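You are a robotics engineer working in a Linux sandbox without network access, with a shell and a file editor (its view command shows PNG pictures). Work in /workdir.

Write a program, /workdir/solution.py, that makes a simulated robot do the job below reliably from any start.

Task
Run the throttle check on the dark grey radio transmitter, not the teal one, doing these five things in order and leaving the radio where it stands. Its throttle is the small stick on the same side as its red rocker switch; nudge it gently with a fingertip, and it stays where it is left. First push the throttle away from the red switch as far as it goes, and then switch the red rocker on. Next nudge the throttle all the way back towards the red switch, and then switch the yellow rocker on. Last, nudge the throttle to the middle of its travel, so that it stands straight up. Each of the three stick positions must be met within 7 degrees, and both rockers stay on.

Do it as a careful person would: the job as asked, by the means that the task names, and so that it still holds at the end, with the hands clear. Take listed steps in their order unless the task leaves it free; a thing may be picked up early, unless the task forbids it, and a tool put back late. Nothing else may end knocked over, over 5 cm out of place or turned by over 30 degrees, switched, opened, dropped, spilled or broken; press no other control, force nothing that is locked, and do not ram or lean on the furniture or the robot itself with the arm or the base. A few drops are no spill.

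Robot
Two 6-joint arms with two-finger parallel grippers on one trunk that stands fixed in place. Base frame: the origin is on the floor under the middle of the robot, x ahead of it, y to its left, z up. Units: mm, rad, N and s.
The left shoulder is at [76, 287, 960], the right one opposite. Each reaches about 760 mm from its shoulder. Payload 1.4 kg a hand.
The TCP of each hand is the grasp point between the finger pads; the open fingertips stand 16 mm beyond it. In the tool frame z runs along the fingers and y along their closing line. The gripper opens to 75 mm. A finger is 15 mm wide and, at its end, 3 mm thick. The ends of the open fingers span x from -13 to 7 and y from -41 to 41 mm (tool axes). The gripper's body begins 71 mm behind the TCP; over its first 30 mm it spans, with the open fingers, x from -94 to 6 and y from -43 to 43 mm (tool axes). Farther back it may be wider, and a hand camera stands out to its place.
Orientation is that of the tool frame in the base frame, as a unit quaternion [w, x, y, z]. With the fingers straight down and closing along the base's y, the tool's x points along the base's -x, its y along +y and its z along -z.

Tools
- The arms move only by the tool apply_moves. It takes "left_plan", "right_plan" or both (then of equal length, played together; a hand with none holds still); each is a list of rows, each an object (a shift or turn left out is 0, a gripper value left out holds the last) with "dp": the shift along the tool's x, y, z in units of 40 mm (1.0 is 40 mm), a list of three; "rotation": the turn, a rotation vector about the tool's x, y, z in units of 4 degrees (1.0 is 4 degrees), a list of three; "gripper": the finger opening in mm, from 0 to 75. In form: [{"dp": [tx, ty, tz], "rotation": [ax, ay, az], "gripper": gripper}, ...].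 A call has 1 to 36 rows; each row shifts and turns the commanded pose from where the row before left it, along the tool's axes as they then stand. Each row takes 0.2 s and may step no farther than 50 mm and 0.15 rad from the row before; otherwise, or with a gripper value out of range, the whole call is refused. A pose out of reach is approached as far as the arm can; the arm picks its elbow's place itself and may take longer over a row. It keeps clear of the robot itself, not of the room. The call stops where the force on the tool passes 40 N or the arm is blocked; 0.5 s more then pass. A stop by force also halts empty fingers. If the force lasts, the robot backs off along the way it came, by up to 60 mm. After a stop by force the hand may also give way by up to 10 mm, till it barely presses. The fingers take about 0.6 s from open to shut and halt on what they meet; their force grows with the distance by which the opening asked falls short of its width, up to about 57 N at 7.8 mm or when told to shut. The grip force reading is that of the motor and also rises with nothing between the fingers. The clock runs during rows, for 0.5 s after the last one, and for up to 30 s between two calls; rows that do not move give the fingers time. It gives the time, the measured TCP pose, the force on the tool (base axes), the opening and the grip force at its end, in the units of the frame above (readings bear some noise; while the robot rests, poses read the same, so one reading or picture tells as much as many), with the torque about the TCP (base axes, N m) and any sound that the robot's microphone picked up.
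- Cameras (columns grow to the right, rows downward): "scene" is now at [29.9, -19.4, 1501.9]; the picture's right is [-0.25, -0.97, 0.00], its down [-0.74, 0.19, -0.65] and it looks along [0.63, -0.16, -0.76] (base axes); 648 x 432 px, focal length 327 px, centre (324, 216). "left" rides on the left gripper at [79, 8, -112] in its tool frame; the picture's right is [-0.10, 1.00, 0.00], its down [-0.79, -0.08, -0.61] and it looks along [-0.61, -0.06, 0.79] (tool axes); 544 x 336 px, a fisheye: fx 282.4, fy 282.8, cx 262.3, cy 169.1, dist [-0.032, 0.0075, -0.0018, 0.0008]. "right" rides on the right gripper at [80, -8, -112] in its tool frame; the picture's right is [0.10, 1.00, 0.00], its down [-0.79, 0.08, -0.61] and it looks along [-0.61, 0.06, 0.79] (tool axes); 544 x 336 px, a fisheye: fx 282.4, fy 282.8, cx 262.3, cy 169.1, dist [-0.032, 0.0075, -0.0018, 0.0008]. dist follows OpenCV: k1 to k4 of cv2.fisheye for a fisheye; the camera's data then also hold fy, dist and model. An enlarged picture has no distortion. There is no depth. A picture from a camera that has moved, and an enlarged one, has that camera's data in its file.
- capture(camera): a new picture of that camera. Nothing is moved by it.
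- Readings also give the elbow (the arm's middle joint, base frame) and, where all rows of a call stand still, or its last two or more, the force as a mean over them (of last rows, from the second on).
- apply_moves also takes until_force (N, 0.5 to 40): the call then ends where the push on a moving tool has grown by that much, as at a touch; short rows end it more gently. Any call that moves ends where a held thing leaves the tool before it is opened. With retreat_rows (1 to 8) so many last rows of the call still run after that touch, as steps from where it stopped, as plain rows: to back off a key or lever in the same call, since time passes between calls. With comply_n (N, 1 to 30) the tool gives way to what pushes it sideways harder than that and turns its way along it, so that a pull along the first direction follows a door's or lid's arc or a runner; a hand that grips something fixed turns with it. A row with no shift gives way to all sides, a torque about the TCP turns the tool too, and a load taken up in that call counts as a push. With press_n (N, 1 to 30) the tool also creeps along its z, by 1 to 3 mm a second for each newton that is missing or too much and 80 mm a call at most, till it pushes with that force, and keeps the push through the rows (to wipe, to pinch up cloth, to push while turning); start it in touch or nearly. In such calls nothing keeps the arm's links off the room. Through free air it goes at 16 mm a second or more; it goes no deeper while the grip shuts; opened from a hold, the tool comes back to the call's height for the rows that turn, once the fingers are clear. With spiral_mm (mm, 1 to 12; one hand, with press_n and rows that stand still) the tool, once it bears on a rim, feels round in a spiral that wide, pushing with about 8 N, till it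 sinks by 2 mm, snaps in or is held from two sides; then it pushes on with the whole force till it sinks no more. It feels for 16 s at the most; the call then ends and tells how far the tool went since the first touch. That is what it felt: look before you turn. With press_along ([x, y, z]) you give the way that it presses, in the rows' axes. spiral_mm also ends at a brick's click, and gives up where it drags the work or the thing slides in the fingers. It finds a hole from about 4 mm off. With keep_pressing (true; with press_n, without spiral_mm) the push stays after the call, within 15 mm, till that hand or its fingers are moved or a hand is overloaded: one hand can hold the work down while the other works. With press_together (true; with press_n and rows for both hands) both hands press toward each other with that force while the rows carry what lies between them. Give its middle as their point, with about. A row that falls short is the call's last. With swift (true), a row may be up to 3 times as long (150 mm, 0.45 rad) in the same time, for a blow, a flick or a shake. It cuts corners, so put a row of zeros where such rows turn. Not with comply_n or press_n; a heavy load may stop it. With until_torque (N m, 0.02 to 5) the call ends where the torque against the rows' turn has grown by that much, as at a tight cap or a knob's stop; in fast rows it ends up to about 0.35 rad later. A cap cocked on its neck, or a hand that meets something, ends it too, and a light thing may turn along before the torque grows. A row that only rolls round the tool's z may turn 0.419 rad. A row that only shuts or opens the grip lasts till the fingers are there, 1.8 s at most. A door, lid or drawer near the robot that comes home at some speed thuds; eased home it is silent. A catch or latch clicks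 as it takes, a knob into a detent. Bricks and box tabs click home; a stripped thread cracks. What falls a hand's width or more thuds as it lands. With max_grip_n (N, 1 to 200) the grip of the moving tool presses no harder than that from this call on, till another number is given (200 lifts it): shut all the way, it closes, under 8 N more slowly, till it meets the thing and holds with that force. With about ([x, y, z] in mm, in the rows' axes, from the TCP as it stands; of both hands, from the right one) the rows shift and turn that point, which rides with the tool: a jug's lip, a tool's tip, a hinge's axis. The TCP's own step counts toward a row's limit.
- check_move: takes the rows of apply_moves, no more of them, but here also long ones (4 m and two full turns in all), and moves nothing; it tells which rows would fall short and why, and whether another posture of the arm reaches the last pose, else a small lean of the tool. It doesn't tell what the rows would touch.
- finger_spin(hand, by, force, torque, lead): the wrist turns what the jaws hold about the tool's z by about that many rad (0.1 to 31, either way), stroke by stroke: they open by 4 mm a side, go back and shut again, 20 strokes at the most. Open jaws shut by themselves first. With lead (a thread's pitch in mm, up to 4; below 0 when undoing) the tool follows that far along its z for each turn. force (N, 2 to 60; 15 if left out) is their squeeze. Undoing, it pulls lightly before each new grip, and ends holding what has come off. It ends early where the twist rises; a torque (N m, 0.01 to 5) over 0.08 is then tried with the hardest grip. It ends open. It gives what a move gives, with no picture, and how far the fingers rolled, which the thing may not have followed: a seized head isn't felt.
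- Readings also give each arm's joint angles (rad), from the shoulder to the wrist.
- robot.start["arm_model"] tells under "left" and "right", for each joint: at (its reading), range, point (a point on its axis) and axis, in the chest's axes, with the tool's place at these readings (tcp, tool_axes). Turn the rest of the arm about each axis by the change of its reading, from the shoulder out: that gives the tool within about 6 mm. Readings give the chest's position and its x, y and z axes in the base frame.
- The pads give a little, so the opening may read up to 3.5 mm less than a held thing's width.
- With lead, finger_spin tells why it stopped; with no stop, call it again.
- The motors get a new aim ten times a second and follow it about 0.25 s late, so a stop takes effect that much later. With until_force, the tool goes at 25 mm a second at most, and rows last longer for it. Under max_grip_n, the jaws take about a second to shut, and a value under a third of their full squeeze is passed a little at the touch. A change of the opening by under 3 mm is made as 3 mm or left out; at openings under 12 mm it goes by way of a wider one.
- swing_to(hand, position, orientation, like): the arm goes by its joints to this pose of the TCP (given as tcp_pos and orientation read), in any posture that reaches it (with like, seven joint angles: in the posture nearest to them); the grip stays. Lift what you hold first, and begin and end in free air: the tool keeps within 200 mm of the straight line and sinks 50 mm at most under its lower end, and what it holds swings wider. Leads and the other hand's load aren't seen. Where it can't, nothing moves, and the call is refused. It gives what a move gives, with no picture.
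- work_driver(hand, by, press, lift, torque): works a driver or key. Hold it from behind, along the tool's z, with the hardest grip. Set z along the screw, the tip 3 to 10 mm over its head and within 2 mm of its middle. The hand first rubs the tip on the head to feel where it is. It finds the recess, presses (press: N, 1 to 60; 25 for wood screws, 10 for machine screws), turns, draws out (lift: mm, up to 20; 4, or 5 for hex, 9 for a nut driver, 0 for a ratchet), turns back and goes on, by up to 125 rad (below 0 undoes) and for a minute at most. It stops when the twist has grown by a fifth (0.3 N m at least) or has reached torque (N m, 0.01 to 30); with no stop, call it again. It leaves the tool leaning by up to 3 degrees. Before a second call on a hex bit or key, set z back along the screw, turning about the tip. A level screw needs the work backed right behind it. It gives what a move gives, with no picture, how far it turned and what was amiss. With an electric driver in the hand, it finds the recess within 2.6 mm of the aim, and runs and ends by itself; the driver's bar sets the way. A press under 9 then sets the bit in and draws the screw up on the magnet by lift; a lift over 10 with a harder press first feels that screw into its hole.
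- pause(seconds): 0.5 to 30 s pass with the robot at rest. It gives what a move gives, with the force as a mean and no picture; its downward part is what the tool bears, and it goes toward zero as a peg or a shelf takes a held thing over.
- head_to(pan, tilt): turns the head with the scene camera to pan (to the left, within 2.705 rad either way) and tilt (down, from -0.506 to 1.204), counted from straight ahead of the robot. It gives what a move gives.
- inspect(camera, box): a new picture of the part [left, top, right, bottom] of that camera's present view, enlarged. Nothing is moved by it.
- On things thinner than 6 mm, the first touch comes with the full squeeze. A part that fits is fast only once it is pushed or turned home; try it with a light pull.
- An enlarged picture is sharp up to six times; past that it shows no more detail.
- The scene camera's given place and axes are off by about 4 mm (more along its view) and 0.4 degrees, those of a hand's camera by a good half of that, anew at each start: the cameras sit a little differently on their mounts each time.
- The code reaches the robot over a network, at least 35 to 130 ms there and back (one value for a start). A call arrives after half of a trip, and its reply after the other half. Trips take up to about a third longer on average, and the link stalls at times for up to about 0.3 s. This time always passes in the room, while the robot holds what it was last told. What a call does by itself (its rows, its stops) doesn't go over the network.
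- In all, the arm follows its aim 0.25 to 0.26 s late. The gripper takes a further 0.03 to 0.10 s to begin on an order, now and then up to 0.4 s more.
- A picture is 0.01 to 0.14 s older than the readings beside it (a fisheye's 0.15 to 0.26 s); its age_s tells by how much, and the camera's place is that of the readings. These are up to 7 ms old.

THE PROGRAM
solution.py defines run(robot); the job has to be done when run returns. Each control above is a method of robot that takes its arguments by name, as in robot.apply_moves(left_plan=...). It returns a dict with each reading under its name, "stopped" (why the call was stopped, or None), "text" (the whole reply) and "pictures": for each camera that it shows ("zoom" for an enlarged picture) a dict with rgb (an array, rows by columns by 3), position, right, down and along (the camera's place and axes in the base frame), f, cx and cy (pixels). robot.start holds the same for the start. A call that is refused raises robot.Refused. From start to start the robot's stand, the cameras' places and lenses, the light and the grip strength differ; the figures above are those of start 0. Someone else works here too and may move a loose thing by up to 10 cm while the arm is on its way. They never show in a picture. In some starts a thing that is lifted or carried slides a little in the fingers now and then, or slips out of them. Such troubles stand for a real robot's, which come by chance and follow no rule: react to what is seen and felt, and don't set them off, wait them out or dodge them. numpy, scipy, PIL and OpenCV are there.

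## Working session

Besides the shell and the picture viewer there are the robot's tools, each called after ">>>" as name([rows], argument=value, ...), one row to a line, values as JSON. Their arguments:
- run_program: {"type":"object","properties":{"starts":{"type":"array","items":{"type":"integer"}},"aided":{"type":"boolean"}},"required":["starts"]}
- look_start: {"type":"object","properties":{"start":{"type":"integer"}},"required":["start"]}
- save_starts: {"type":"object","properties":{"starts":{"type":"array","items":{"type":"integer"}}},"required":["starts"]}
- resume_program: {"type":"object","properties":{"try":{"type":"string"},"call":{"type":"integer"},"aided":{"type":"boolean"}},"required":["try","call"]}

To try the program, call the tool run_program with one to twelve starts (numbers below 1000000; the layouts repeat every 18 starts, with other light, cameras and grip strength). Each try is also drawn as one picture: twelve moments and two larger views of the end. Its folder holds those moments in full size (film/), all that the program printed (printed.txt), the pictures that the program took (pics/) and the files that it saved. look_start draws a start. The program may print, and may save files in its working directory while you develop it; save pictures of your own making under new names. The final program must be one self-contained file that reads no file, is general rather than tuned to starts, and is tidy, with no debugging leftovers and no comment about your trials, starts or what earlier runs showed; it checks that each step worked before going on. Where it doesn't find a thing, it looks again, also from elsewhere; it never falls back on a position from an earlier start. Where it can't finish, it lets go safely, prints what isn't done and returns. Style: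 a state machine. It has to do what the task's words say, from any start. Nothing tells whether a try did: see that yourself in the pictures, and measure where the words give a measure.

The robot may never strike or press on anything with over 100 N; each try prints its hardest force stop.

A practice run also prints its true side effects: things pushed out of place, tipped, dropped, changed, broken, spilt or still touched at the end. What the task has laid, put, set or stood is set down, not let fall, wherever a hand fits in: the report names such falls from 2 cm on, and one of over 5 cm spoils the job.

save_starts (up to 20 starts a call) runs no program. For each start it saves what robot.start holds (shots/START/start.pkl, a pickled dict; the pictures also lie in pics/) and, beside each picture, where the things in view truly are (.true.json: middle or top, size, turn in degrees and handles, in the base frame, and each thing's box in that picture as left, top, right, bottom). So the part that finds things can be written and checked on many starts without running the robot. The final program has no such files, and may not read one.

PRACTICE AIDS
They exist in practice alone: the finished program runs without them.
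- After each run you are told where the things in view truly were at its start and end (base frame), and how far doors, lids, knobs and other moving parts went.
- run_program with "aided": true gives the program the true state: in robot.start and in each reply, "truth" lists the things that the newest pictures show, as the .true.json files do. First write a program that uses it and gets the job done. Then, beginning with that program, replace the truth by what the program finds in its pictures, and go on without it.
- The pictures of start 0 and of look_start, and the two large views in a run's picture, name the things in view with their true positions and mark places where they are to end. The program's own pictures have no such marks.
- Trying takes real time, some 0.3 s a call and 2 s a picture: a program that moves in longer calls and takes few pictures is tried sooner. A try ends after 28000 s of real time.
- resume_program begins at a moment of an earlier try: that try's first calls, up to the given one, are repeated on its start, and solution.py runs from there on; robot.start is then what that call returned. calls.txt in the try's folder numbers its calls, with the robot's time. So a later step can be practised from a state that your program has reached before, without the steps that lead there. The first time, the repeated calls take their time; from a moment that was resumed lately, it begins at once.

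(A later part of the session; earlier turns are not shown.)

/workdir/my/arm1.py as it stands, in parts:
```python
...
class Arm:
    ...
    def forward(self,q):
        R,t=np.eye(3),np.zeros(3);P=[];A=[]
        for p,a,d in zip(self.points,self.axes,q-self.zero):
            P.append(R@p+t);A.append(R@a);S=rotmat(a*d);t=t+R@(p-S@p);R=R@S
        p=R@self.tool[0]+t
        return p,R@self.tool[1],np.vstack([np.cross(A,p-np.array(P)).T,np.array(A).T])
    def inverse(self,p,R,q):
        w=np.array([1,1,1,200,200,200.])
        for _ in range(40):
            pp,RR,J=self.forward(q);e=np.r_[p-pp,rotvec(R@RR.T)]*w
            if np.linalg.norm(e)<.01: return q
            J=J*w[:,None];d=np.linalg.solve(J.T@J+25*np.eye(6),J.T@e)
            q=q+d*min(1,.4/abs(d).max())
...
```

>>> run_program(starts=[1,2,3,4,5,6], aided=true)

```text
start 1: the program ran to its end; ended at 62 s after 50 calls; force stops 0; side effects: none; picture: runs/005_start1/film.png
truly, at the start (base frame, mm): radio throttle stick middle [485.0, -5.0, 800.0], turned to -13.0 degrees (shut -26.0, open 26.0); radio power switch middle [442.0, 2.0, 783.0], turned to -7.0 degrees (shut -7.0, open 7.0); radio arm switch middle [442.0, -102.0, 783.0], turned to -7.0 degrees (shut -7.0, open 7.0); radio roll stick middle [492.0, -95.0, 801.0], turned to 0.0 degrees (shut -26.0, open 26.0); radio power switch middle [442.0, -298.0, 783.0], turned to -7.0 degrees (shut -7.0, open 7.0); battery pack middle [420.0, 150.0, 759.0], turned 0.0 degrees; radio bind button middle [496.0, -50.0, 781.0], slid to -0.0 (shut 0.0, open 3.0); radio transmitter middle [483.0, -50.0, 759.0], turned -90.0 degrees; radio throttle stick middle [479.0, -305.0, 797.0], turned to -26.0 degrees (shut -26.0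, open 26.0); radio bind button middle [496.0, -350.0, 781.0], slid to -0.0 (shut 0.0, open 3.0); radio transmitter middle [483.0, -350.0, 759.0], turned -90.0 degrees; radio arm switch middle [442.0, -402.0, 783.0], turned to -7.0 degrees (shut -7.0, open 7.0); radio roll stick middle [492.0, -395.0, 801.0], turned to 0.0 degrees (shut -26.0, open 26.0); sign stand middle [423.0, 350.0, 781.0], turned -90.0 degrees; battery pack middle [560.0, 150.0, 762.0], turned -6.0 degrees
truly, at the end (base frame, mm): radio throttle stick middle [485.0, -5.0, 800.0], turned to -13.0 degrees (shut -26.0, open 26.0); radio power switch middle [442.0, 2.0, 783.0], turned to -7.0 degrees (shut -7.0, open 7.0); radio arm switch middle [442.0, -102.0, 783.0], turned to -7.0 degrees (shut -7.0, open 7.0); radio power switch middle [442.0, -298.0, 783.0], turned to -7.0 degrees (shut -7.0, open 7.0); sign stand middle [423.0, 350.0, 781.0], turned -90.0 degrees; radio throttle stick middle [479.0, -305.0, 797.0], turned to -26.0 degrees (shut -26.0, open 26.0); radio arm switch middle [442.0, -402.0, 783.0], turned to -7.0 degrees (shut -7.0, open 7.0); radio roll stick middle [492.0, -395.0, 801.0], turned to 0.0 degrees (shut -26.0, open 26.0); battery pack middle [420.0, 150.0, 759.0], turned 0.0 degrees; radio transmitter middle [483.0, -350.0, 759.0], turned -90.0 degrees; radio roll stick middle [492.0, -95.0, 801.0], turned to 0.0 degrees (shut -26.0, open 26.0); radio transmitter middle [483.0, -50.0, 759.0], turned -90.0 degrees; radio bind button middle [496.0, -50.0, 781.0], slid to -0.0 (shut 0.0, open 3.0); battery pack middle [560.0, 150.0, 762.0], turned -6.0 degrees; video goggles middle [627.0, 309.0, 789.0], turned -80.0 degrees
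truly, parts that move: radio throttle stick turns from -26 (shut) to 26 (open) degrees: -13 at the start, -13 to -13 on the way, -13 at the end; radio power switch turns from -7 (shut) to 7 (open) degrees: -7 at the start, -7 to -7 on the way, -7 at the end; radio arm switch turns from -7 (shut) to 7 (open) degrees: -7 at the start, -7 to -7 on the way, -7 at the end; radio roll stick turns from -26 (shut) to 26 (open) degrees: 0 at the start, 0 to 0 on the way, 0 at the end; radio power switch turns from -7 (shut) to 7 (open) degrees: -7 at the start, -7 to -7 on the way, -7 at the end; radio bind button slides from 0 (shut) to 3 (open) mm: -0 at the start, -0 to -0 on the way, -0 at the end; radio throttle stick turns from -26 (shut) to 26 (open) degrees: -26 at the start, -26 to -26 on the way, -26 at the end; radio arm switch turns from -7 (shut) to 7 (open) degrees: -7 at the start, -7 to -7 on the way, -7 at the end

 right [ 260. -300. 1016.] [-4.1 -0.4  0. ] [  2.  17. -15.  -0.   0.  -2.] None
in left [432.  55. 898.] [-0.5 -3.4 -0.8] [ -6. -10.  12.  -7.   5.  -3.] None
in left [432.  55. 893.] [-1.   1.2  2.7] [ 3. 10. -6. -1.  3.  6.] None
w left [482.  -5. 853.] [-0.3 -1.1 -2.4] [ -3. -10.   9.  -7.  -1.  -3.] None
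w left [462.  -5. 853.] [1.9 1.4 1.7] [ 3.  3.  2. -1. -3.  0.] None
w left [482.  -5. 853.] [-1.2  0.1 -3.3] [ 1. -5. -7.  7.  8. -3.] None
w left [482.  -5. 868.] [ 2.  -1.6  4.1] [ -4.   4.  10.  -2. -10.   2.] None
w left [482. -15. 858.] [-1.  -1.  -0.2] [-0. -2.  1. -1.  9. -2.] None
s left [484.  -16.  857.8] [-2.4  1.5 -3.1] [-1. -1. -6. -4. -5.  3.] None
s left [483.6 -14.5 854.7] [ 0.4  0.6 -1.8] [ 4. -6.  3. -1.  8. -2.] None
s left [485.  -13.9 852.9] [ 1.  -1.9  0.1] [ -6.  -1.   3.   6. -12.   1.] None
s left [483.  -15.8 853. ] [-1.6 -0.1  1.5] [ 1.  5. -6. -0. 10. -1.] None
s left [481.4 -15.9 851.5] [1.8 0.7 0.5] [ 1.  2. -1.  5. -6. -5.] None
s left [483.2 -13.2 852. ] [-0.7 -0.3 -2.1] [-1. -7.  7. -8.  2. -2.] None
s left [482.5 -13.5 851.9] [1.6 1.7 1. ] [ 3.  3. -2.  3. -3.  1.] None
s left [486.1 -11.8 852.9] [-1.3  0.1  1.4] [ -0.   8. -11.   6.   3.   2.] None
 left [ 260.  300. 1016.] [0.5 0.4 2.7] [ 1.  4.  9. -5. -2. -1.] None
in right [ 432. -155.  898.] [ 1.5  2.7 -4.7] [ -4. -25.  15.  -3.   7.  -1.] None
in right [ 432. -155.  893.] [ 1.1 -2.4  5.9] [  3.  15.   5. -10.  -8.   5.] None
w right [482. -95. 853.] [-0.3  0.4 -3.9] [-2. -6. -6. 12. -2. -0.] None
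w right [462. -95. 853.] [-0.4  1.7  3. ] [ -5.   6.   5. -10.  -4.  -7.] None
w right [482. -95. 853.] [ 0.5 -1.8 -1.5] [ 7. -8.  6. -6.  8.  5.] None
w right [482. -95. 868.] [0.2 0.6 1.8] [-1.  3.  1. -1. -1.  2.] None
w right [482. -85. 858.] [-2.3  0.5 -4.7] [ -3.  -3. -14.  12.  -3.  -4.] None
s right [482.7 -84.5 853.3] [ 2.1 -0.6  2.8] [5. 3. 2. 4. 9. 4.] None
s right [486.8 -85.1 856.1] [-1.3  0.6 -1. ] [ -5.   3.  -6.   3. -10.  -2.] None
s right [486.5 -84.5 855.1] [3.  0.2 0.6] [ 4. -8. 12. -1.  7.  0.] None
s right [486.5 -84.3 855.7] [-3.9 -1.3 -0.2] [ -4.  10. -10. -10. -13.  -6.] None
s right [482.6 -85.6 852.5] [2.4 0.5 4. ] [ 4.  0. 10. -3. 11.  5.] None
s right [485.  -83.1 856.5] [ 0.4 -0.3 -3.5] [ 1. -8.  0.  5. -1. -1.] None
s right [485.4 -83.4 855. ] [-3.6  0.9 -0.7] [-3.  4. -8. -4.  2. -1.] None
s right [483.8 -82.5 854.3] [0.2 0.2 0.1] [-2. -1.  4. -4. -6.  3.] None
 right [ 260. -300. 1016.] [-1.6 -0.7  1.6] [ 6. 12. -3. -1.  4.  6.] None

start 2: the program ran to its end; ended at 63 s after 50 calls; force stops 0; side effects: none; picture: runs/005_start2/film.png
truly, at the start (base frame, mm): radio power switch middle [442.0, 52.0, 783.0], turned to -7.0 degrees (shut -7.0, open 7.0); radio arm switch middle [442.0, -52.0, 783.0], turned to -7.0 degrees (shut -7.0, open 7.0); battery pack middle [420.0, 200.0, 759.0], turned 0.0 degrees; radio power switch middle [442.0, -248.0, 783.0], turned to -7.0 degrees (shut -7.0, open 7.0); radio throttle stick middle [479.0, -255.0, 797.0], turned to -26.0 degrees (shut -26.0, open 26.0); radio roll stick middle [492.0, -45.0, 801.0], turned to 0.0 degrees (shut -26.0, open 26.0); radio transmitter middle [483.0, 0.0, 759.0], turned -90.0 degrees; radio arm switch middle [442.0, -352.0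, 783.0], turned to -7.0 degrees (shut -7.0, open 7.0); radio bind button middle [496.0, -300.0, 781.0], slid to -0.0 (shut 0.0, open 3.0); radio transmitter middle [483.0, -300.0, 759.0], turned -90.0 degrees; radio roll stick middle [492.0, -345.0, 801.0], turned to 0.0 degrees (shut -26.0, open 26.0); battery pack middle [560.0, 200.0, 762.0], turned -6.0 degrees; sign stand middle [423.0, 400.0, 781.0], turned -90.0 degrees
truly, at the end (base frame, mm): radio throttle stick middle [485.0, 45.0, 800.0], turned to -13.0 degrees (shut -26.0, open 26.0); radio power switch middle [442.0, 52.0, 783.0], turned to -7.0 degrees (shut -7.0, open 7.0); radio arm switch middle [442.0, -52.0, 783.0], turned to -7.0 degrees (shut -7.0, open 7.0); radio power switch middle [442.0, -248.0, 783.0], turned to -7.0 degrees (shut -7.0, open 7.0); radio arm switch middle [442.0, -352.0, 783.0], turned to -7.0 degrees (shut -7.0, open 7.0); radio throttle stick middle [479.0, -255.0, 797.0], turned to -26.0 degrees (shut -26.0, open 26.0); sign stand middle [423.0, 400.0, 781.0], turned -90.0 degrees; battery pack middle [420.0, 200.0, 759.0], turned 0.0 degrees; radio roll stick middle [492.0, -345.0, 801.0], turned to 0.0 degrees (shut -26.0, open 26.0); radio transmitter middle [483.0, -300.0, 759.0], turned -90.0 degrees; radio bind button middle [496.0, -300.0, 781.0], slid to -0.0 (shut 0.0, open 3.0); radio roll stick middle [492.0, -45.0, 801.0], turned to 0.0 degrees (shut -26.0, open 26.0); battery pack middle [560.0, 200.0, 762.0], turned -6.0 degrees; video goggles middle [627.0, 359.0, 789.0], turned -80.0 degrees; radio transmitter middle [483.0, 0.0, 759.0], turned -90.0 degrees; radio bind button middle [496.0, 0.0, 781.0], slid to -0.0 (shut 0.0, open 3.0)
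truly, parts that move: radio power switch turns from -7 (shut) to 7 (open) degrees: -7 at the start, -7 to -7 on the way, -7 at the end; radio arm switch turns from -7 (shut) to 7 (open) degrees: -7 at the start, -7 to -7 on the way, -7 at the end; radio power switch turns from -7 (shut) to 7 (open) degrees: -7 at the start, -7 to -7 on the way, -7 at the end; radio throttle stick turns from -26 (shut) to 26 (open) degrees: -26 at the start, -26 to -26 on the way, -26 at the end; radio roll stick turns from -26 (shut) to 26 (open) degrees: 0 at the start, 0 to 0 on the way, 0 at the end; radio arm switch turns from -7 (shut) to 7 (open) degrees: -7 at the start, -7 to -7 on the way, -7 at the end; radio bind button slides from 0 (shut) to 3 (open) mm: -0 at the start, -0 to -0 on the way, -0 at the end; radio roll stick turns from -26 (shut) to 26 (open) degrees: 0 at the start, 0 to 0 on the way, 0 at the end
] None
 right [ 260. -300. 1016.] [-2.   0.   0.8] [ 0. 11. -6. -1. -0.  0.] None
in left [432. 105. 898.] [-3.1 -5.5 -4.3] [-11. -13.  -2.   4.  12.  -7.] None
in left [432. 105. 893.] [0.9 1.  1.9] [ 0.  6.  1. -1. -7. -1.] None
w left [482.  45. 853.] [ 1.1 -0.4 -0.4] [-2.  0. -3. 10. -5.  4.] None
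w left [462.  45. 853.] [0.8 0.5 1.1] [ 1.  2.  2. -2. -2. -1.] None
w left [482.  45. 853.] [-2.  -0.2 -1.2] [ -0.  -3.   0.  -9.   6. -12.] None
w left [482.  45. 868.] [2.1 0.8 2. ] [  2.  -2.  14. -11.  -5.   8.] None
w left [482.  35. 858.] [-1.1 -0.1 -3.6] [ -1.  -3. -10.  12.  -1.   1.] None
s left [483.9  34.9 854.4] [-0.6  0.8  0.2] [ 2. -1.  2. -8.  5. -2.] None
s left [485.3  35.7 854.6] [ 3.2 -0.5  1.6] [ 1.  2. -0. 14. -2.  1.] None
s left [489.5  35.2 856.2] [-3.   0.4 -0.5] [-1.  4. -8. -4.  3. -2.] None
s left [483.5  35.6 855.7] [ 0.5 -1.1 -1.8] [-2. -8.  7. -2. -3.  1.] None
s left [484.   34.5 850.9] [-1.3 -1.1 -0.8] [ 0. -0. -7.  8.  9.  1.] None
s left [482.7  35.4 850.1] [0.1 3.6 0. ] [  3.   2.   4. -15. -12.  -0.] None
s left [482.8  39.  852.1] [ 0.3 -2.1  2.9] [-1.  6. -4.  9.  8. -4.] None
s left [485.1  36.9 855. ] [ 0.3 -0.9  0.8] [-3.  2. -1.  4. -5.  3.] None
 left [ 260.  300. 1016.] [-1.5  1.   1.9] [ 1.  5.  3. -8. -6. -5.] None
in right [ 432. -105.  898.] [ 0.2  0.  -4.3] [  3. -14.   1.   3.   7.   1.] None
in right [ 432. -105.  893.] [ 0.5 -0.1  1.9] [ -3.   8.  -2.   1. -10.  -5.] None
w right [482. -45. 853.] [-2.1 -0.8 -2.4] [ 0. -1. -6.  0.  1.  5.] None
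w right [462. -45. 853.] [2.2 0.1 2.9] [ 1.  2.  8. -4. -2.  0.] None
w right [482. -45. 853.] [-1.1  0.6 -1.8] [-1. -2. -5.  4.  4. -9.] None
w right [482. -45. 868.] [ 1.  -0.6  1.7] [ 1.  3.  3. -3. -4. -1.] None
w right [482. -35. 858.] [-1.1 -0.3 -3.6] [ 0. -7. -2.  2.  1.  5.] None
s right [483.9 -35.3 854.4] [ 1.7 -0.6  0.7] [ 3. -1.  4. -0.  1. -1.] None
s right [487.6 -35.9 855.1] [-0.7  0.1  0.3] [-1.  2. -2. -2.  0. -3.] None
s right [487.9 -35.8 855.4] [-0.8 -0.1 -0.4] [-0. -0. -0. -1. -0.  8.] None
s right [484.1 -35.9 855. ] [-0.4  1.1  1.8] [-3.  5. -1.  0. -1. -3.] None
s right [483.7 -34.8 853.8] [-1.4 -0.6 -3.4] [-0. -5. -4.  1. -1. -0.] None
s right [482.3 -33.4 850.4] [1.5 0.  2.1] [ 1.  4. -0.  4. -2. -0.] None
s right [483.8 -33.4 854.5] [-0.1  1.7  1.2] [  1.  -6.  13. -12.  12.   1.] None
s right [485.7 -31.7 855.7] [ 1.6 -0.8 -1.1] [ -0.   0.  -4.  10. -10.  -4.] None
 right [ 260. -300. 1016.] [-0.7 -1.2  2.1] [ 1.  7.  3. -4. -6.  1.] None

start 3: the program crashed; ended at 6 s after 4 calls; force stops 0; side effects: none; picture: runs/005_start3/film.png
truly, at the start (base frame, mm): radio throttle stick middle [535.0, 45.0, 800.0], turned to -13.0 degrees (shut -26.0, open 26.0); radio power switch middle [492.0, 52.0, 783.0], turned to -7.0 degrees (shut -7.0, open 7.0); radio arm switch middle [492.0, -52.0, 783.0], turned to -7.0 degrees (shut -7.0, open 7.0); battery pack middle [470.0, 200.0, 759.0], turned 0.0 degrees; radio power switch middle [492.0, -248.0, 783.0], turned to -7.0 degrees (shut -7.0, open 7.0); radio roll stick middle [542.0, -45.0, 801.0], turned to 0.0 degrees (shut -26.0, open 26.0); radio transmitter middle [533.0, 0.0, 759.0], turned -90.0 degrees; radio throttle stick middle [529.0, -255.0, 797.0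], turned to -26.0 degrees (shut -26.0, open 26.0); sign stand middle [473.0, 400.0, 781.0], turned -90.0 degrees; battery pack middle [610.0, 200.0, 762.0], turned -6.0 degrees; radio arm switch middle [492.0, -352.0, 783.0], turned to -7.0 degrees (shut -7.0, open 7.0); radio transmitter middle [533.0, -300.0, 759.0], turned -90.0 degrees; radio bind button middle [546.0, -300.0, 781.0], slid to -0.0 (shut 0.0, open 3.0); radio roll stick middle [542.0, -345.0, 801.0], turned to 0.0 degrees (shut -26.0, open 26.0)
truly, at the end (base frame, mm): radio throttle stick middle [535.0, 45.0, 800.0], turned to -13.0 degrees (shut -26.0, open 26.0); radio power switch middle [492.0, 52.0, 783.0], turned to -7.0 degrees (shut -7.0, open 7.0); radio arm switch middle [492.0, -52.0, 783.0], turned to -7.0 degrees (shut -7.0, open 7.0); radio arm switch middle [492.0, -352.0, 783.0], turned to -7.0 degrees (shut -7.0, open 7.0); radio power switch middle [492.0, -248.0, 783.0], turned to -7.0 degrees (shut -7.0, open 7.0); sign stand middle [473.0, 400.0, 781.0], turned -90.0 degrees; battery pack middle [470.0, 200.0, 759.0], turned 0.0 degrees; radio throttle stick middle [529.0, -255.0, 797.0], turned to -26.0 degrees (shut -26.0, open 26.0); radio roll stick middle [542.0, -345.0, 801.0], turned to 0.0 degrees (shut -26.0, open 26.0); radio transmitter middle [533.0, -300.0, 759.0], turned -90.0 degrees; radio bind button middle [546.0, -300.0, 781.0], slid to -0.0 (shut 0.0, open 3.0); battery pack middle [610.0, 200.0, 762.0], turned -6.0 degrees
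truly, parts that move: radio throttle stick turns from -26 (shut) to 26 (open) degrees: -13 at the start, -13 to -13 on the way, -13 at the end; radio power switch turns from -7 (shut) to 7 (open) degrees: -7 at the start, -7 to -7 on the way, -7 at the end; radio arm switch turns from -7 (shut) to 7 (open) degrees: -7 at the start, -7 to -7 on the way, -7 at the end; radio power switch turns from -7 (shut) to 7 (open) degrees: -7 at the start, -7 to -7 on the way, -7 at the end; radio roll stick turns from -26 (shut) to 26 (open) degrees: 0 at the start, 0 to 0 on the way, 0 at the end; radio throttle stick turns from -26 (shut) to 26 (open) degrees: -26 at the start, -26 to -26 on the way, -26 at the end; radio arm switch turns from -7 (shut) to 7 (open) degrees: -7 at the start, -7 to -7 on the way, -7 at the end; radio bind button slides from 0 (shut) to 3 (open) mm: -0 at the start, -0 to -0 on the way, -0 at the end
 left [ 260.  300. 1016.] [-2.5  2.6  1.1] [ 6. 12. -6. -2. -8.  0.] None
 right [ 260. -300. 1016.] [-3.2 -1.1  2.6] [ 6. 16. -3. -7.  0. -0.] None
Traceback (most recent call last):
  File "solution.py", line 80, in run
    a.go(O+[-60,105*s,120],W,tag='in')
    ~~~~^^^^^^^^^^^^^^^^^^^^^^^^^^^^^^
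  File "solution.py", line 57, in go
    for k in range(1,n+1): Q.append(self.inverse(self.pos+(p-self.pos)*k/n,self.rot@rotmat(v*k/n),Q[-1]))
                                    ~~~~~~~~~~~~^^^^^^^^^^^^^^^^^^^^^^^^^^^^^^^^^^^^^^^^^^^^^^^^^^^^^^^^
  File "solution.py", line 31, in inverse
    pp,RR,J=self.forward(q);e=np.r_[p-pp,rotvec(R@RR.T)]*w
            ~~~~~~~~~~~~^^^
  File "solution.py", line 24, in forward
    for p,a,d in zip(self.points,self.axes,q-self.zero):
                                           ~^~~~~~~~~~
TypeError: unsupported operand type(s) for -: 'NoneType' and 'float'

start 4: the program ran to its end; ended at 67 s after 50 calls; force stops 0; side effects: none; picture: runs/005_start4/film.png
truly, at the start (base frame, mm): radio throttle stick middle [485.0, -5.0, 800.0], turned to -13.0 degrees (shut -26.0, open 26.0); radio power switch middle [442.0, 2.0, 783.0], turned to -7.0 degrees (shut -7.0, open 7.0); radio arm switch middle [442.0, -102.0, 783.0], turned to -7.0 degrees (shut -7.0, open 7.0); battery pack middle [420.0, 150.0, 759.0], turned 0.0 degrees; radio roll stick middle [492.0, -95.0, 801.0], turned to 0.0 degrees (shut -26.0, open 26.0); radio transmitter middle [483.0, -50.0, 759.0], turned -90.0 degrees; radio power switch middle [442.0, -298.0, 783.0], turned to -7.0 degrees (shut -7.0, open 7.0); radio throttle stick middle [479.0, -305.0, 797.0], turned to -26.0 degrees (shut -26.0, open 26.0); sign stand middle [423.0, 350.0, 781.0], turned -90.0 degrees; battery pack middle [560.0, 150.0, 762.0], turned -6.0 degrees; radio transmitter middle [483.0, -350.0, 759.0], turned -90.0 degrees; radio bind button middle [496.0, -350.0, 781.0], slid to -0.0 (shut 0.0, open 3.0); radio arm switch middle [442.0, -402.0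, 783.0], turned to -7.0 degrees (shut -7.0, open 7.0); radio roll stick middle [492.0, -395.0, 801.0], turned to 0.0 degrees (shut -26.0, open 26.0)
truly, at the end (base frame, mm): radio throttle stick middle [485.0, -5.0, 800.0], turned to -13.0 degrees (shut -26.0, open 26.0); radio power switch middle [442.0, 2.0, 783.0], turned to -7.0 degrees (shut -7.0, open 7.0); radio arm switch middle [442.0, -102.0, 783.0], turned to -7.0 degrees (shut -7.0, open 7.0); radio power switch middle [442.0, -298.0, 783.0], turned to -7.0 degrees (shut -7.0, open 7.0); sign stand middle [423.0, 350.0, 781.0], turned -90.0 degrees; radio throttle stick middle [479.0, -305.0, 797.0], turned to -26.0 degrees (shut -26.0, open 26.0); radio arm switch middle [442.0, -402.0, 783.0], turned to -7.0 degrees (shut -7.0, open 7.0); radio roll stick middle [492.0, -395.0, 801.0], turned to 0.0 degrees (shut -26.0, open 26.0); radio transmitter middle [483.0, -350.0, 759.0], turned -90.0 degrees; radio bind button middle [496.0, -350.0, 781.0], slid to -0.0 (shut 0.0, open 3.0); battery pack middle [420.0, 150.0, 759.0], turned 0.0 degrees; radio roll stick middle [492.0, -95.0, 801.0], turned to 0.0 degrees (shut -26.0, open 26.0); radio transmitter middle [483.0, -50.0, 759.0], turned -90.0 degrees; radio bind button middle [496.0, -50.0, 781.0], slid to -0.0 (shut 0.0, open 3.0); battery pack middle [560.0, 150.0, 762.0], turned -6.0 degrees; video goggles middle [627.0, 309.0, 789.0], turned -80.0 degrees
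truly, parts that move: radio throttle stick turns from -26 (shut) to 26 (open) degrees: -13 at the start, -13 to -13 on the way, -13 at the end; radio power switch turns from -7 (shut) to 7 (open) degrees: -7 at the start, -7 to -7 on the way, -7 at the end; radio arm switch turns from -7 (shut) to 7 (open) degrees: -7 at the start, -7 to -7 on the way, -7 at the end; radio roll stick turns from -26 (shut) to 26 (open) degrees: 0 at the start, 0 to 0 on the way, 0 at the end; radio power switch turns from -7 (shut) to 7 (open) degrees: -7 at the start, -7 to -7 on the way, -7 at the end; radio throttle stick turns from -26 (shut) to 26 (open) degrees: -26 at the start, -26 to -26 on the way, -26 at the end; radio bind button slides from 0 (shut) to 3 (open) mm: -0 at the start, -0 to -0 on the way, -0 at the end; radio arm switch turns from -7 (shut) to 7 (open) degrees: -7 at the start, -7 to -7 on the way, -7 at the end
-300. 1016.] [-3.  -1.9  1.6] [ -0.  12.  -4.  -7. -13.  -2.] None
in left [432.  55. 898.] [ 1.   0.8 -5.3] [  1. -19.  12.  -9.  -4.   3.] None
in left [432.  55. 893.] [-0.5 -0.2  3.9] [-1. 14. -7.  3.  1. -5.] None
w left [482.  -5. 853.] [ 0.2  0.2 -3.1] [ 0. -5. -5. 10. -0.  1.] None
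w left [462.  -5. 853.] [ 0.4 -0.4  2.1] [-2.  2.  7. -9. -5.  1.] None
w left [482.  -5. 853.] [-0.8  0.4 -1.5] [ 2. -3. -1. -2.  5. -2.] None
w left [482.  -5. 868.] [ 0.1 -1.   2.2] [-3.  2.  6. -6. -4.  3.] None
w left [482. -15. 858.] [ 1.5  1.1 -2.1] [ 2. -4. -2.  8. -4.  2.] None
s left [486.5 -13.9 855.9] [-1.1  0.  -0.8] [ 1. -3.  2. -6.  9. -4.] None
s left [487.4 -13.9 855.1] [2.5 0.2 0.8] [ 1. -1.  4.  6. -3.  6.] None
s left [490.9 -13.7 855.9] [-2.1  0.7 -0.9] [ -0.   5. -11.   2.   2.  -6.] None
s left [485.8 -13.  855. ] [-0.4 -0.7 -1. ] [-2. -6.  8. -8. -3.  4.] None
s left [485.4 -13.7 851. ] [ 0.1 -1.2  2.9] [-1.  7. -5.  6.  4. -4.] None
s left [485.5 -12.9 853.9] [ 1.6  2.2 -0.7] [ 2. -0.  1. -1. -9.  1.] None
s left [487.1 -10.7 855.2] [-1.7 -0.8 -2. ] [-0. -6.  2. -3.  9.  2.] None
s left [487.4 -11.5 853.2] [-1.2 -0.4 -2.6] [-3. -3. -1. -1. -5. -4.] None
 left [ 260.  300. 1016.] [-1.8  1.8  1.4] [ 9. 15. -6.  1.  2.  7.] None
in right [ 432. -155.  898.] [-2.4  4.2 -5.1] [ -6. -20.   3.  -4.  15.  -4.] None
in right [ 432. -155.  893.] [ 1.8 -1.1  4.8] [ -0.  17.  -3.   5. -10.  -5.] None
w right [482. -95. 853.] [ 1.3  0.9 -2.7] [-1. -9.  4.  7. -0.  1.] None
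w right [462. -95. 853.] [-0.9  0.4  2.8] [-1.  6.  3. -9.  2.  4.] None
w right [482. -95. 853.] [-1.6 -0.2 -1.7] [ 3. -2. -8.  5. 11. -1.] None
w right [482. -95. 868.] [ 2.6 -0.1  4.1] [ -2.   4.  13.  -9. -10.   1.] None
w right [482. -85. 858.] [-2.6  1.1 -4.9] [-1. -9. -7.  6. 10. -4.] None
s right [482.4 -83.9 853.1] [ 2.6  0.2 -0.9] [ -2.  -5.   8.   3. -11.   4.] None
s right [487.  -83.7 852.2] [-3.2 -0.7  0.5] [  1.   9. -13.  -1.   6.  -6.] None
s right [484.8 -84.4 852.7] [ 1.6  1.6 -0.6] [-3. -9. 14. -5. -3.  6.] None
s right [483.4 -82.8 852.1] [-1.9 -0.2  4.1] [  1.  15. -12.   0.   6.  -4.] None
s right [481.5 -83.  853.2] [ 3.5 -0.4 -1.2] [  2. -10.  13.   1.  -5.   4.] None
s right [485.  -81.4 852. ] [-2.9  0.  -1.7] [-1. -1. -4. -6.  3. -1.] None
s right [482.1 -81.4 852.3] [ 0.3 -0.5  0.2] [ 0.  4. -6.  7. -3. -1.] None
s right [484.4 -81.9 852.5] [ 0.4 -0.5  0.4] [ 2.  2. -4.  5.  4. -2.] None
 right [ 260. -300. 1016.] [-2.1 -0.8  2.2] [-3.  8.  2. -8. -8. -1.] None

start 5: the program ran to its end; ended at 65 s after 50 calls; force stops 0; side effects: none; picture: runs/005_start5/film.png
truly, at the start (base frame, mm): radio throttle stick middle [485.0, 45.0, 800.0], turned to -13.0 degrees (shut -26.0, open 26.0); radio power switch middle [442.0, 52.0, 783.0], turned to -7.0 degrees (shut -7.0, open 7.0); radio arm switch middle [442.0, -52.0, 783.0], turned to -7.0 degrees (shut -7.0, open 7.0); battery pack middle [420.0, 200.0, 759.0], turned 0.0 degrees; radio roll stick middle [492.0, -45.0, 801.0], turned to 0.0 degrees (shut -26.0, open 26.0); radio transmitter middle [483.0, 0.0, 759.0], turned -90.0 degrees; radio power switch middle [442.0, -248.0, 783.0], turned to -7.0 degrees (shut -7.0, open 7.0); radio throttle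 stick middle [479.0, -255.0, 797.0], turned to -26.0 degrees (shut -26.0, open 26.0); battery pack middle [560.0, 200.0, 762.0], turned -6.0 degrees; sign stand middle [423.0, 400.0, 781.0], turned -90.0 degrees; radio transmitter middle [483.0, -300.0, 759.0], turned -90.0 degrees; radio bind button middle [496.0, -300.0, 781.0], slid to -0.0 (shut 0.0, open 3.0); radio arm switch middle [442.0, -352.0, 783.0], turned to -7.0 degrees (shut -7.0, open 7.0); radio roll stick middle [492.0, -345.0, 801.0], turned to 0.0 degrees (shut -26.0, open 26.0)
truly, at the end (base frame, mm): radio throttle stick middle [485.0, 45.0, 800.0], turned to -13.0 degrees (shut -26.0, open 26.0); radio power switch middle [442.0, 52.0, 783.0], turned to -7.0 degrees (shut -7.0, open 7.0); radio arm switch middle [442.0, -52.0, 783.0], turned to -7.0 degrees (shut -7.0, open 7.0); radio power switch middle [442.0, -248.0, 783.0], turned to -7.0 degrees (shut -7.0, open 7.0); radio arm switch middle [442.0, -352.0, 783.0], turned to -7.0 degrees (shut -7.0, open 7.0); radio throttle stick middle [479.0, -255.0, 797.0], turned to -26.0 degrees (shut -26.0, open 26.0); sign stand middle [423.0, 400.0, 781.0], turned -90.0 degrees; radio roll stick middle [492.0, -345.0, 801.0], turned to 0.0 degrees (shut -26.0, open 26.0); battery pack middle [420.0, 200.0, 759.0], turned 0.0 degrees; radio transmitter middle [483.0, -300.0, 759.0], turned -90.0 degrees; radio bind button middle [496.0, -300.0, 781.0], slid to -0.0 (shut 0.0, open 3.0); radio roll stick middle [492.0, -45.0, 801.0], turned to 0.0 degrees (shut -26.0, open 26.0); battery pack middle [560.0, 200.0, 762.0], turned -6.0 degrees; radio transmitter middle [483.0, 0.0, 759.0], turned -90.0 degrees; radio bind button middle [496.0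, 0.0, 781.0], slid to -0.0 (shut 0.0, open 3.0); video goggles middle [627.0, 359.0, 789.0], turned -80.0 degrees
truly, parts that move: radio throttle stick turns from -26 (shut) to 26 (open) degrees: -13 at the start, -13 to -13 on the way, -13 at the end; radio power switch turns from -7 (shut) to 7 (open) degrees: -7 at the start, -7 to -7 on the way, -7 at the end; radio arm switch turns from -7 (shut) to 7 (open) degrees: -7 at the start, -7 to -7 on the way, -7 at the end; radio roll stick turns from -26 (shut) to 26 (open) degrees: 0 at the start, 0 to 0 on the way, 0 at the end; radio power switch turns from -7 (shut) to 7 (open) degrees: -7 at the start, -7 to -7 on the way, -7 at the end; radio throttle stick turns from -26 (shut) to 26 (open) degrees: -26 at the start, -26 to -26 on the way, -26 at the end; radio bind button slides from 0 (shut) to 3 (open) mm: -0 at the start, -0 to -0 on the way, -0 at the end; radio arm switch turns from -7 (shut) to 7 (open) degrees: -7 at the start, -7 to -7 on the way, -7 at the end
-300. 1016.] [-0.5 -4.4 -1. ] [ 11.   8. -10.   8. -12.   7.] None
in left [432. 105. 898.] [-2.2 -2.5 -3.3] [-7. -7. -3.  3.  1. -2.] None
in left [432. 105. 893.] [ 0.3  2.2 -1.5] [ 2. -3.  2. -5. -9.  2.] None
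w left [482.  45. 853.] [ 2.9 -2.7  3.1] [-4. -2. 15. -4. -2. -5.] None
w left [462.  45. 853.] [-1.   1.5  1. ] [ 3.  7. -8.  2.  4.  5.] None
w left [482.  45. 853.] [ 0.3  0.1 -1.3] [ 3. -6.  3. -1.  9. -1.] None
w left [482.  45. 868.] [0.7 0.  2. ] [ -3.   4.   4.  -4. -12.   5.] None
w left [482.  35. 858.] [-2.9 -0.5 -4.3] [ 1. -9. -4. -1. 13.  2.] None
s left [482.1  34.5 853.7] [0.  0.  1.5] [ -4.  10.  -9.   7. -12. -11.] None
s left [484.1  34.5 855.2] [2.9 0.1 1.2] [ 4. -7. 15. -5.  5.  5.] None
s left [488.   34.6 856.4] [ 0.1  1.6 -0.7] [  2.   5. -12.  11.  -1.  -2.] None
s left [485.1  36.2 855.7] [-3.6 -1.  -1.1] [-3. -1. -2. -8.  6.  0.] None
s left [481.5  35.2 851.6] [ 3.9 -0.3  3.2] [ 1. -3. 18. -7. -5.  3.] None
s left [485.4  36.9 854.8] [ 0.3  0.7 -0.5] [ 2.  1. -5.  6.  2. -3.] None
s left [485.7  37.6 856.3] [ 0.3  3.  -0.2] [ 4.  1.  1. -8. -6. -1.] None
s left [488.   40.6 856.1] [ 2.8 -1.8  1.8] [-1.  1.  1. 14.  2. -2.] None
 left [ 260.  300. 1016.] [-2.6  0.6  4.6] [ -2.   2.  16. -24.  -6.   2.] None
in right [ 432. -105.  898.] [-2.2  6.5  0.3] [-10. -12.  14. -15.  19. -12.] None
in right [ 432. -105.  893.] [ 1.8 -1.   3.2] [ -2.  12.  -3.   6. -15.   1.] None
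w right [482. -45. 853.] [-1.4 -0.6 -3.1] [ 1. -6. -0. -3.  1.  3.] None
w right [462. -45. 853.] [0.6 1.  3.3] [-2.  9. -4.  6. -1. -5.] None
w right [482. -45. 853.] [-2.   0.1 -2.8] [ 1. -7. -1. -4. 10. -3.] None
w right [482. -45. 868.] [2.4 1.1 3.9] [ -3.   0.  18. -12. -10.   7.] None
w right [482. -35. 858.] [-3.7 -0.4 -5.7] [  0.  -4. -18.  11.   9.  -4.] None
s right [481.3 -35.4 852.3] [1.9 0.3 0.2] [-0. -3.  6.  1. -3.  3.] None
s right [485.2 -35.1 852.5] [-1.9 -1.9  0.5] [  4.  10. -16.   6.   5.   3.] None
s right [484.3 -37.  853. ] [ 2.4 -1.   0.4] [ 1. -4. 12. -8. -7.  1.] None
s right [483.7 -38.  853.4] [-0.2  0.3  2.7] [ 1.  8. -5.  5.  4.  6.] None
s right [483.5 -37.7 853.1] [-0.5  0.9 -1.1] [ -4.  -5.   8. -10.  -5.  -8.] None
s right [483.  -34.8 852. ] [-0.5 -0.7  0.3] [ 2.  3. -5.  3.  5.  1.] None
s right [482.5 -35.5 854.3] [1.9 0.4 2.3] [-1.  0.  9. -4. -4.  3.] None
s right [486.4 -35.1 856.6] [-1.4 -0.3 -2.7] [  2.  -2. -10.   9.   7.   1.] None
 right [ 260. -300. 1016.] [-2.1  1.8  1.3] [-12.  11.  -4.  -3.  -6. -10.] None

start 6: the program crashed; ended at 6 s after 4 calls; force stops 0; side effects: none; picture: runs/005_start6/film.png
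truly, at the start (base frame, mm): radio throttle stick middle [535.0, 45.0, 800.0], turned to -13.0 degrees (shut -26.0, open 26.0); radio power switch middle [492.0, 52.0, 783.0], turned to -7.0 degrees (shut -7.0, open 7.0); radio arm switch middle [492.0, -52.0, 783.0], turned to -7.0 degrees (shut -7.0, open 7.0); battery pack middle [470.0, 200.0, 759.0], turned 0.0 degrees; radio roll stick middle [542.0, -45.0, 801.0], turned to 0.0 degrees (shut -26.0, open 26.0); radio transmitter middle [533.0, 0.0, 759.0], turned -90.0 degrees; radio power switch middle [492.0, -248.0, 783.0], turned to -7.0 degrees (shut -7.0, open 7.0); radio throttle stick middle [529.0, -255.0, 797.0], turned to -26.0 degrees (shut -26.0, open 26.0); sign stand middle [473.0, 400.0, 781.0], turned -90.0 degrees; battery pack middle [610.0, 200.0, 762.0], turned -6.0 degrees; radio transmitter middle [533.0, -300.0, 759.0], turned -90.0 degrees; radio arm switch middle [492.0, -352.0, 783.0], turned to -7.0 degrees (shut -7.0, open 7.0); radio bind button middle [546.0, -300.0, 781.0], slid to -0.0 (shut 0.0, open 3.0)
truly, at the end (base frame, mm): radio throttle stick middle [535.0, 45.0, 800.0], turned to -13.0 degrees (shut -26.0, open 26.0); radio power switch middle [492.0, 52.0, 783.0], turned to -7.0 degrees (shut -7.0, open 7.0); radio arm switch middle [492.0, -52.0, 783.0], turned to -7.0 degrees (shut -7.0, open 7.0); radio power switch middle [492.0, -248.0, 783.0], turned to -7.0 degrees (shut -7.0, open 7.0); radio arm switch middle [492.0, -352.0, 783.0], turned to -7.0 degrees (shut -7.0, open 7.0); sign stand middle [473.0, 400.0, 781.0], turned -90.0 degrees; battery pack middle [470.0, 200.0, 759.0], turned 0.0 degrees; radio throttle stick middle [529.0, -255.0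, 797.0], turned to -26.0 degrees (shut -26.0, open 26.0); radio roll stick middle [542.0, -345.0, 801.0], turned to 0.0 degrees (shut -26.0, open 26.0); radio transmitter middle [533.0, -300.0, 759.0], turned -90.0 degrees; battery pack middle [610.0, 200.0, 762.0], turned -6.0 degrees
truly, parts that move: radio throttle stick turns from -26 (shut) to 26 (open) degrees: -13 at the start, -13 to -13 on the way, -13 at the end; radio power switch turns from -7 (shut) to 7 (open) degrees: -7 at the start, -7 to -7 on the way, -7 at the end; radio arm switch turns from -7 (shut) to 7 (open) degrees: -7 at the start, -7 to -7 on the way, -7 at the end; radio roll stick turns from -26 (shut) to 26 (open) degrees: 0 at the start, 0 to 0 on the way, 0 at the end; radio power switch turns from -7 (shut) to 7 (open) degrees: -7 at the start, -7 to -7 on the way, -7 at the end; radio throttle stick turns from -26 (shut) to 26 (open) degrees: -26 at the start, -26 to -26 on the way, -26 at the end; radio arm switch turns from -7 (shut) to 7 (open) degrees: -7 at the start, -7 to -7 on the way, -7 at the end; radio bind button slides from 0 (shut) to 3 (open) mm: -0 at the start, -0 to -0 on the way, -0 at the end
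 left [ 260.  300. 1016.] [-0.6 -0.9  2.2] [ 0.  6.  4. -5.  4. -6.] None
 right [ 260. -300. 1016.] [-2.3  0.8  0.6] [-1. 14. -9.  1.  2. -5.] None
Traceback (most recent call last):
  File "solution.py", line 80, in run
    a.go(O+[-60,105*s,120],W,tag='in')
    ~~~~^^^^^^^^^^^^^^^^^^^^^^^^^^^^^^
  File "solution.py", line 57, in go
    for k in range(1,n+1): Q.append(self.inverse(self.pos+(p-self.pos)*k/n,self.rot@rotmat(v*k/n),Q[-1]))
                                    ~~~~~~~~~~~~^^^^^^^^^^^^^^^^^^^^^^^^^^^^^^^^^^^^^^^^^^^^^^^^^^^^^^^^
  File "solution.py", line 31, in inverse
    pp,RR,J=self.forward(q);e=np.r_[p-pp,rotvec(R@RR.T)]*w
            ~~~~~~~~~~~~^^^
  File "solution.py", line 24, in forward
    for p,a,d in zip(self.points,self.axes,q-self.zero):
                                           ~^~~~~~~~~~
TypeError: unsupported operand type(s) for -: 'NoneType' and 'float'
```

```bash
cd /workdir/my; cat > fr2.py <<'EOF'
from arm1 import *
import sys,types
np.set_printoptions(precision=1,suppress=True,linewidth=200)
for n in (1,2,4,5):
  S=pickle.load(open(f'../shots/{n}/start.pkl','rb'));L=pickle.load(open(f'../runs/005_start{n}/log.pkl','rb'))
  for h in ('left','right'):
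    a=Arm(types.SimpleNamespace(start=S),h);cp,cR=a.tool;D=[]
    for t,o in L:
        if o.get('arm')!=h: continue
        p,R,_=a.forward(o['q0']+o['s0']);p2,R2,_=a.forward(o['aims'][-1])
        cp=cp+cR@R.T@(p2-p);cR=cR@R.T@R2
        c=a.inverse(cp,cR,o['q']);dq=o['q']-o['q0'];D.append((dq,c-o['q'],o['s'],t))
        J=a.forward(o['q'])[2];tau=J.T@np.r_[np.array(o[h+'_force'])/1e3,o[h+'_moment']]
        if n==5 and h=='right': print('%2s'%t,'dq',(dq*1e3).round().astype(int),'c-q',((c-o['q'])*1e3).round().astype(int),np.sign(o['s']).astype(int),'tau',(tau*10).round().astype(int))
    D=[d for d in D if d[3]]
    dq=np.array([d[0] for d in D]);e=np.array([d[1] for d in D])*1e3
    print(n,h,' | '.join('%+.0f~%.0f %+.0f~%.0f'%(e[dq[:,j]>3e-3,j].mean(),e[dq[:,j]>3e-3,j].std(),e[dq[:,j]<-3e-3,j].mean(),e[dq[:,j]<-3e-3,j].std()) for j in range(6)))
EOF
python3 fr2.py
```

```text
1 left +4~1 -3~2 | +11~4 -17~4 | +9~3 -8~5 | +5~4 -9~3 | +6~2 -4~5 | +7~2 -2~3
1 right +2~2 -4~1 | +14~4 -13~2 | +2~4 -14~6 | +7~6 -5~5 | +4~3 -6~2 | +1~3 -4~1
2 left +3~1 -4~1 | +14~3 -18~3 | +6~3 -10~6 | +4~6 -3~4 | +5~2 -7~3 | +7~1 -6~3
2 right +4~1 -4~1 | +14~2 -13~1 | +2~2 -14~5 | +8~4 -1~5 | +4~2 -5~4 | +4~2 -8~5
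4 left +3~1 -4~0 | +10~3 -18~4 | +12~3 -6~5 | +4~3 -7~8 | +6~3 -5~5 | +6~2 -2~2
4 right +4~1 -3~1 | +12~4 -12~3 | +4~2 -10~6 | +9~5 -5~3 | +5~3 -6~2 | +5~2 -2~0
5 left +2~2 -4~2 | +9~2 -18~1 | +7~6 -3~2 | +4~3 -7~4 | +4~2 -7~3 | +4~4 -4~2
   dq [-743 -335  357  -27   19 -735] c-q [ 6 -9  0 15 -2  2] [-1 -1  1  1  1 -1] tau [-1 -1 -9 -6  1  0]
in dq [ 288  489   31 -763 -322 1691] c-q [  6   6  14 -16   0   4] [ 1  1  1 -1 -1  1] tau [-1 -8 -5 -1 -1  0]
in dq [ -8 -17  28 -39  34 -13] c-q [ -4 -14  12 -10   3  -5] [-1 -1  1 -1  1 -1] tau [ 1  0 -6 -4 -1  1]
 w dq [ 101  306 -277  -32   12  101] c-q [ 6 11 -7  1  5  8] [ 1  1 -1  1  1  1] tau [ 2  5 16 11 -1 -3]
 w dq [ 20 -81 115 -59   7  25] c-q [  4 -12   7  -4   4   3] [ 1 -1  1 -1  1  1] tau [ -5  -4 -13  -9   1   2]
 w dq [ -21   82 -115   60  -17  -19] c-q [ -3  14 -12   5  -3  -9] [-1  1 -1  1 -1 -1] tau [ 5 -2  9  8 -2 -2]
 w dq [  5 -30 -45  57  21 -10] c-q [  3 -18   7  -7   4  -1] [ 1 -1 -1  1  1 -1] tau [-5  7  6  2  2  0]
 w dq [ 17  31  34 -53 -13  33] c-q [  4  11   6 -10  -5   4] [ 1  1  1 -1 -1  1] tau [-1 -1 10  8  0 -2]
 s dq [  0   6 -10 -10  11  -7] c-q [ 4  7 -6 -9 10 -3] [ 1  1 -1 -1  1 -1] tau [ 5  1 11  9 -2 -2]
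 s dq [-6  0 -1  6 -8 -3] c-q [ -2  17 -21  12  -3   0] [-1  1 -1  1 -1 -1] tau [ 9  5 19 14 -3 -3]
 s dq [ -1   8 -19  13  12  -1] c-q [ -1  13 -10   4   7   1] [-1  1 -1  1  1 -1] tau [14  3 15 11 -5 -3]
 s dq [ -1 -16  22 -13 -12  -7] c-q [  0 -12   4  -5  -6   3] [-1 -1  1 -1 -1 -1] tau [ -3  -7 -18 -11   1   3]
 s dq [  5  13 -12  14  10  15] c-q [ 3 15 -7 -1  6  4] [ 1  1 -1  1  1  1] tau [ 1 -2  1  2 -1 -1]
 s dq [  0  -4  12 -17  -8  -3] c-q [  6 -14   6 -12  -7  -4] [ 1 -1  1 -1 -1 -1] tau [-7  2 -8 -7  3  2]
 s dq [  2  -4 -14  13   9  -3] c-q [  5 -14  -3  -3   6  -1] [ 1 -1 -1  1  1 -1] tau [-2 10  3 -2  2  0]
 s dq [ -5  13  -9   5 -12   0] c-q [ -2  16 -13   6  -5   4] [-1  1 -1  1 -1  1] tau [11  1 13 11 -4 -3]
   dq [ -374  -799   255   830   271 -1781] c-q [-10  -9   8   0   5  -9] [-1 -1  1  1  1 -1] tau [-1 -1 -5 -3  0  1]
5 right +4~1 -3~1 | +12~3 -14~2 | +8~4 -6~6 | +2~6 -8~5 | +6~2 -4~2 | +5~2 -3~3
```

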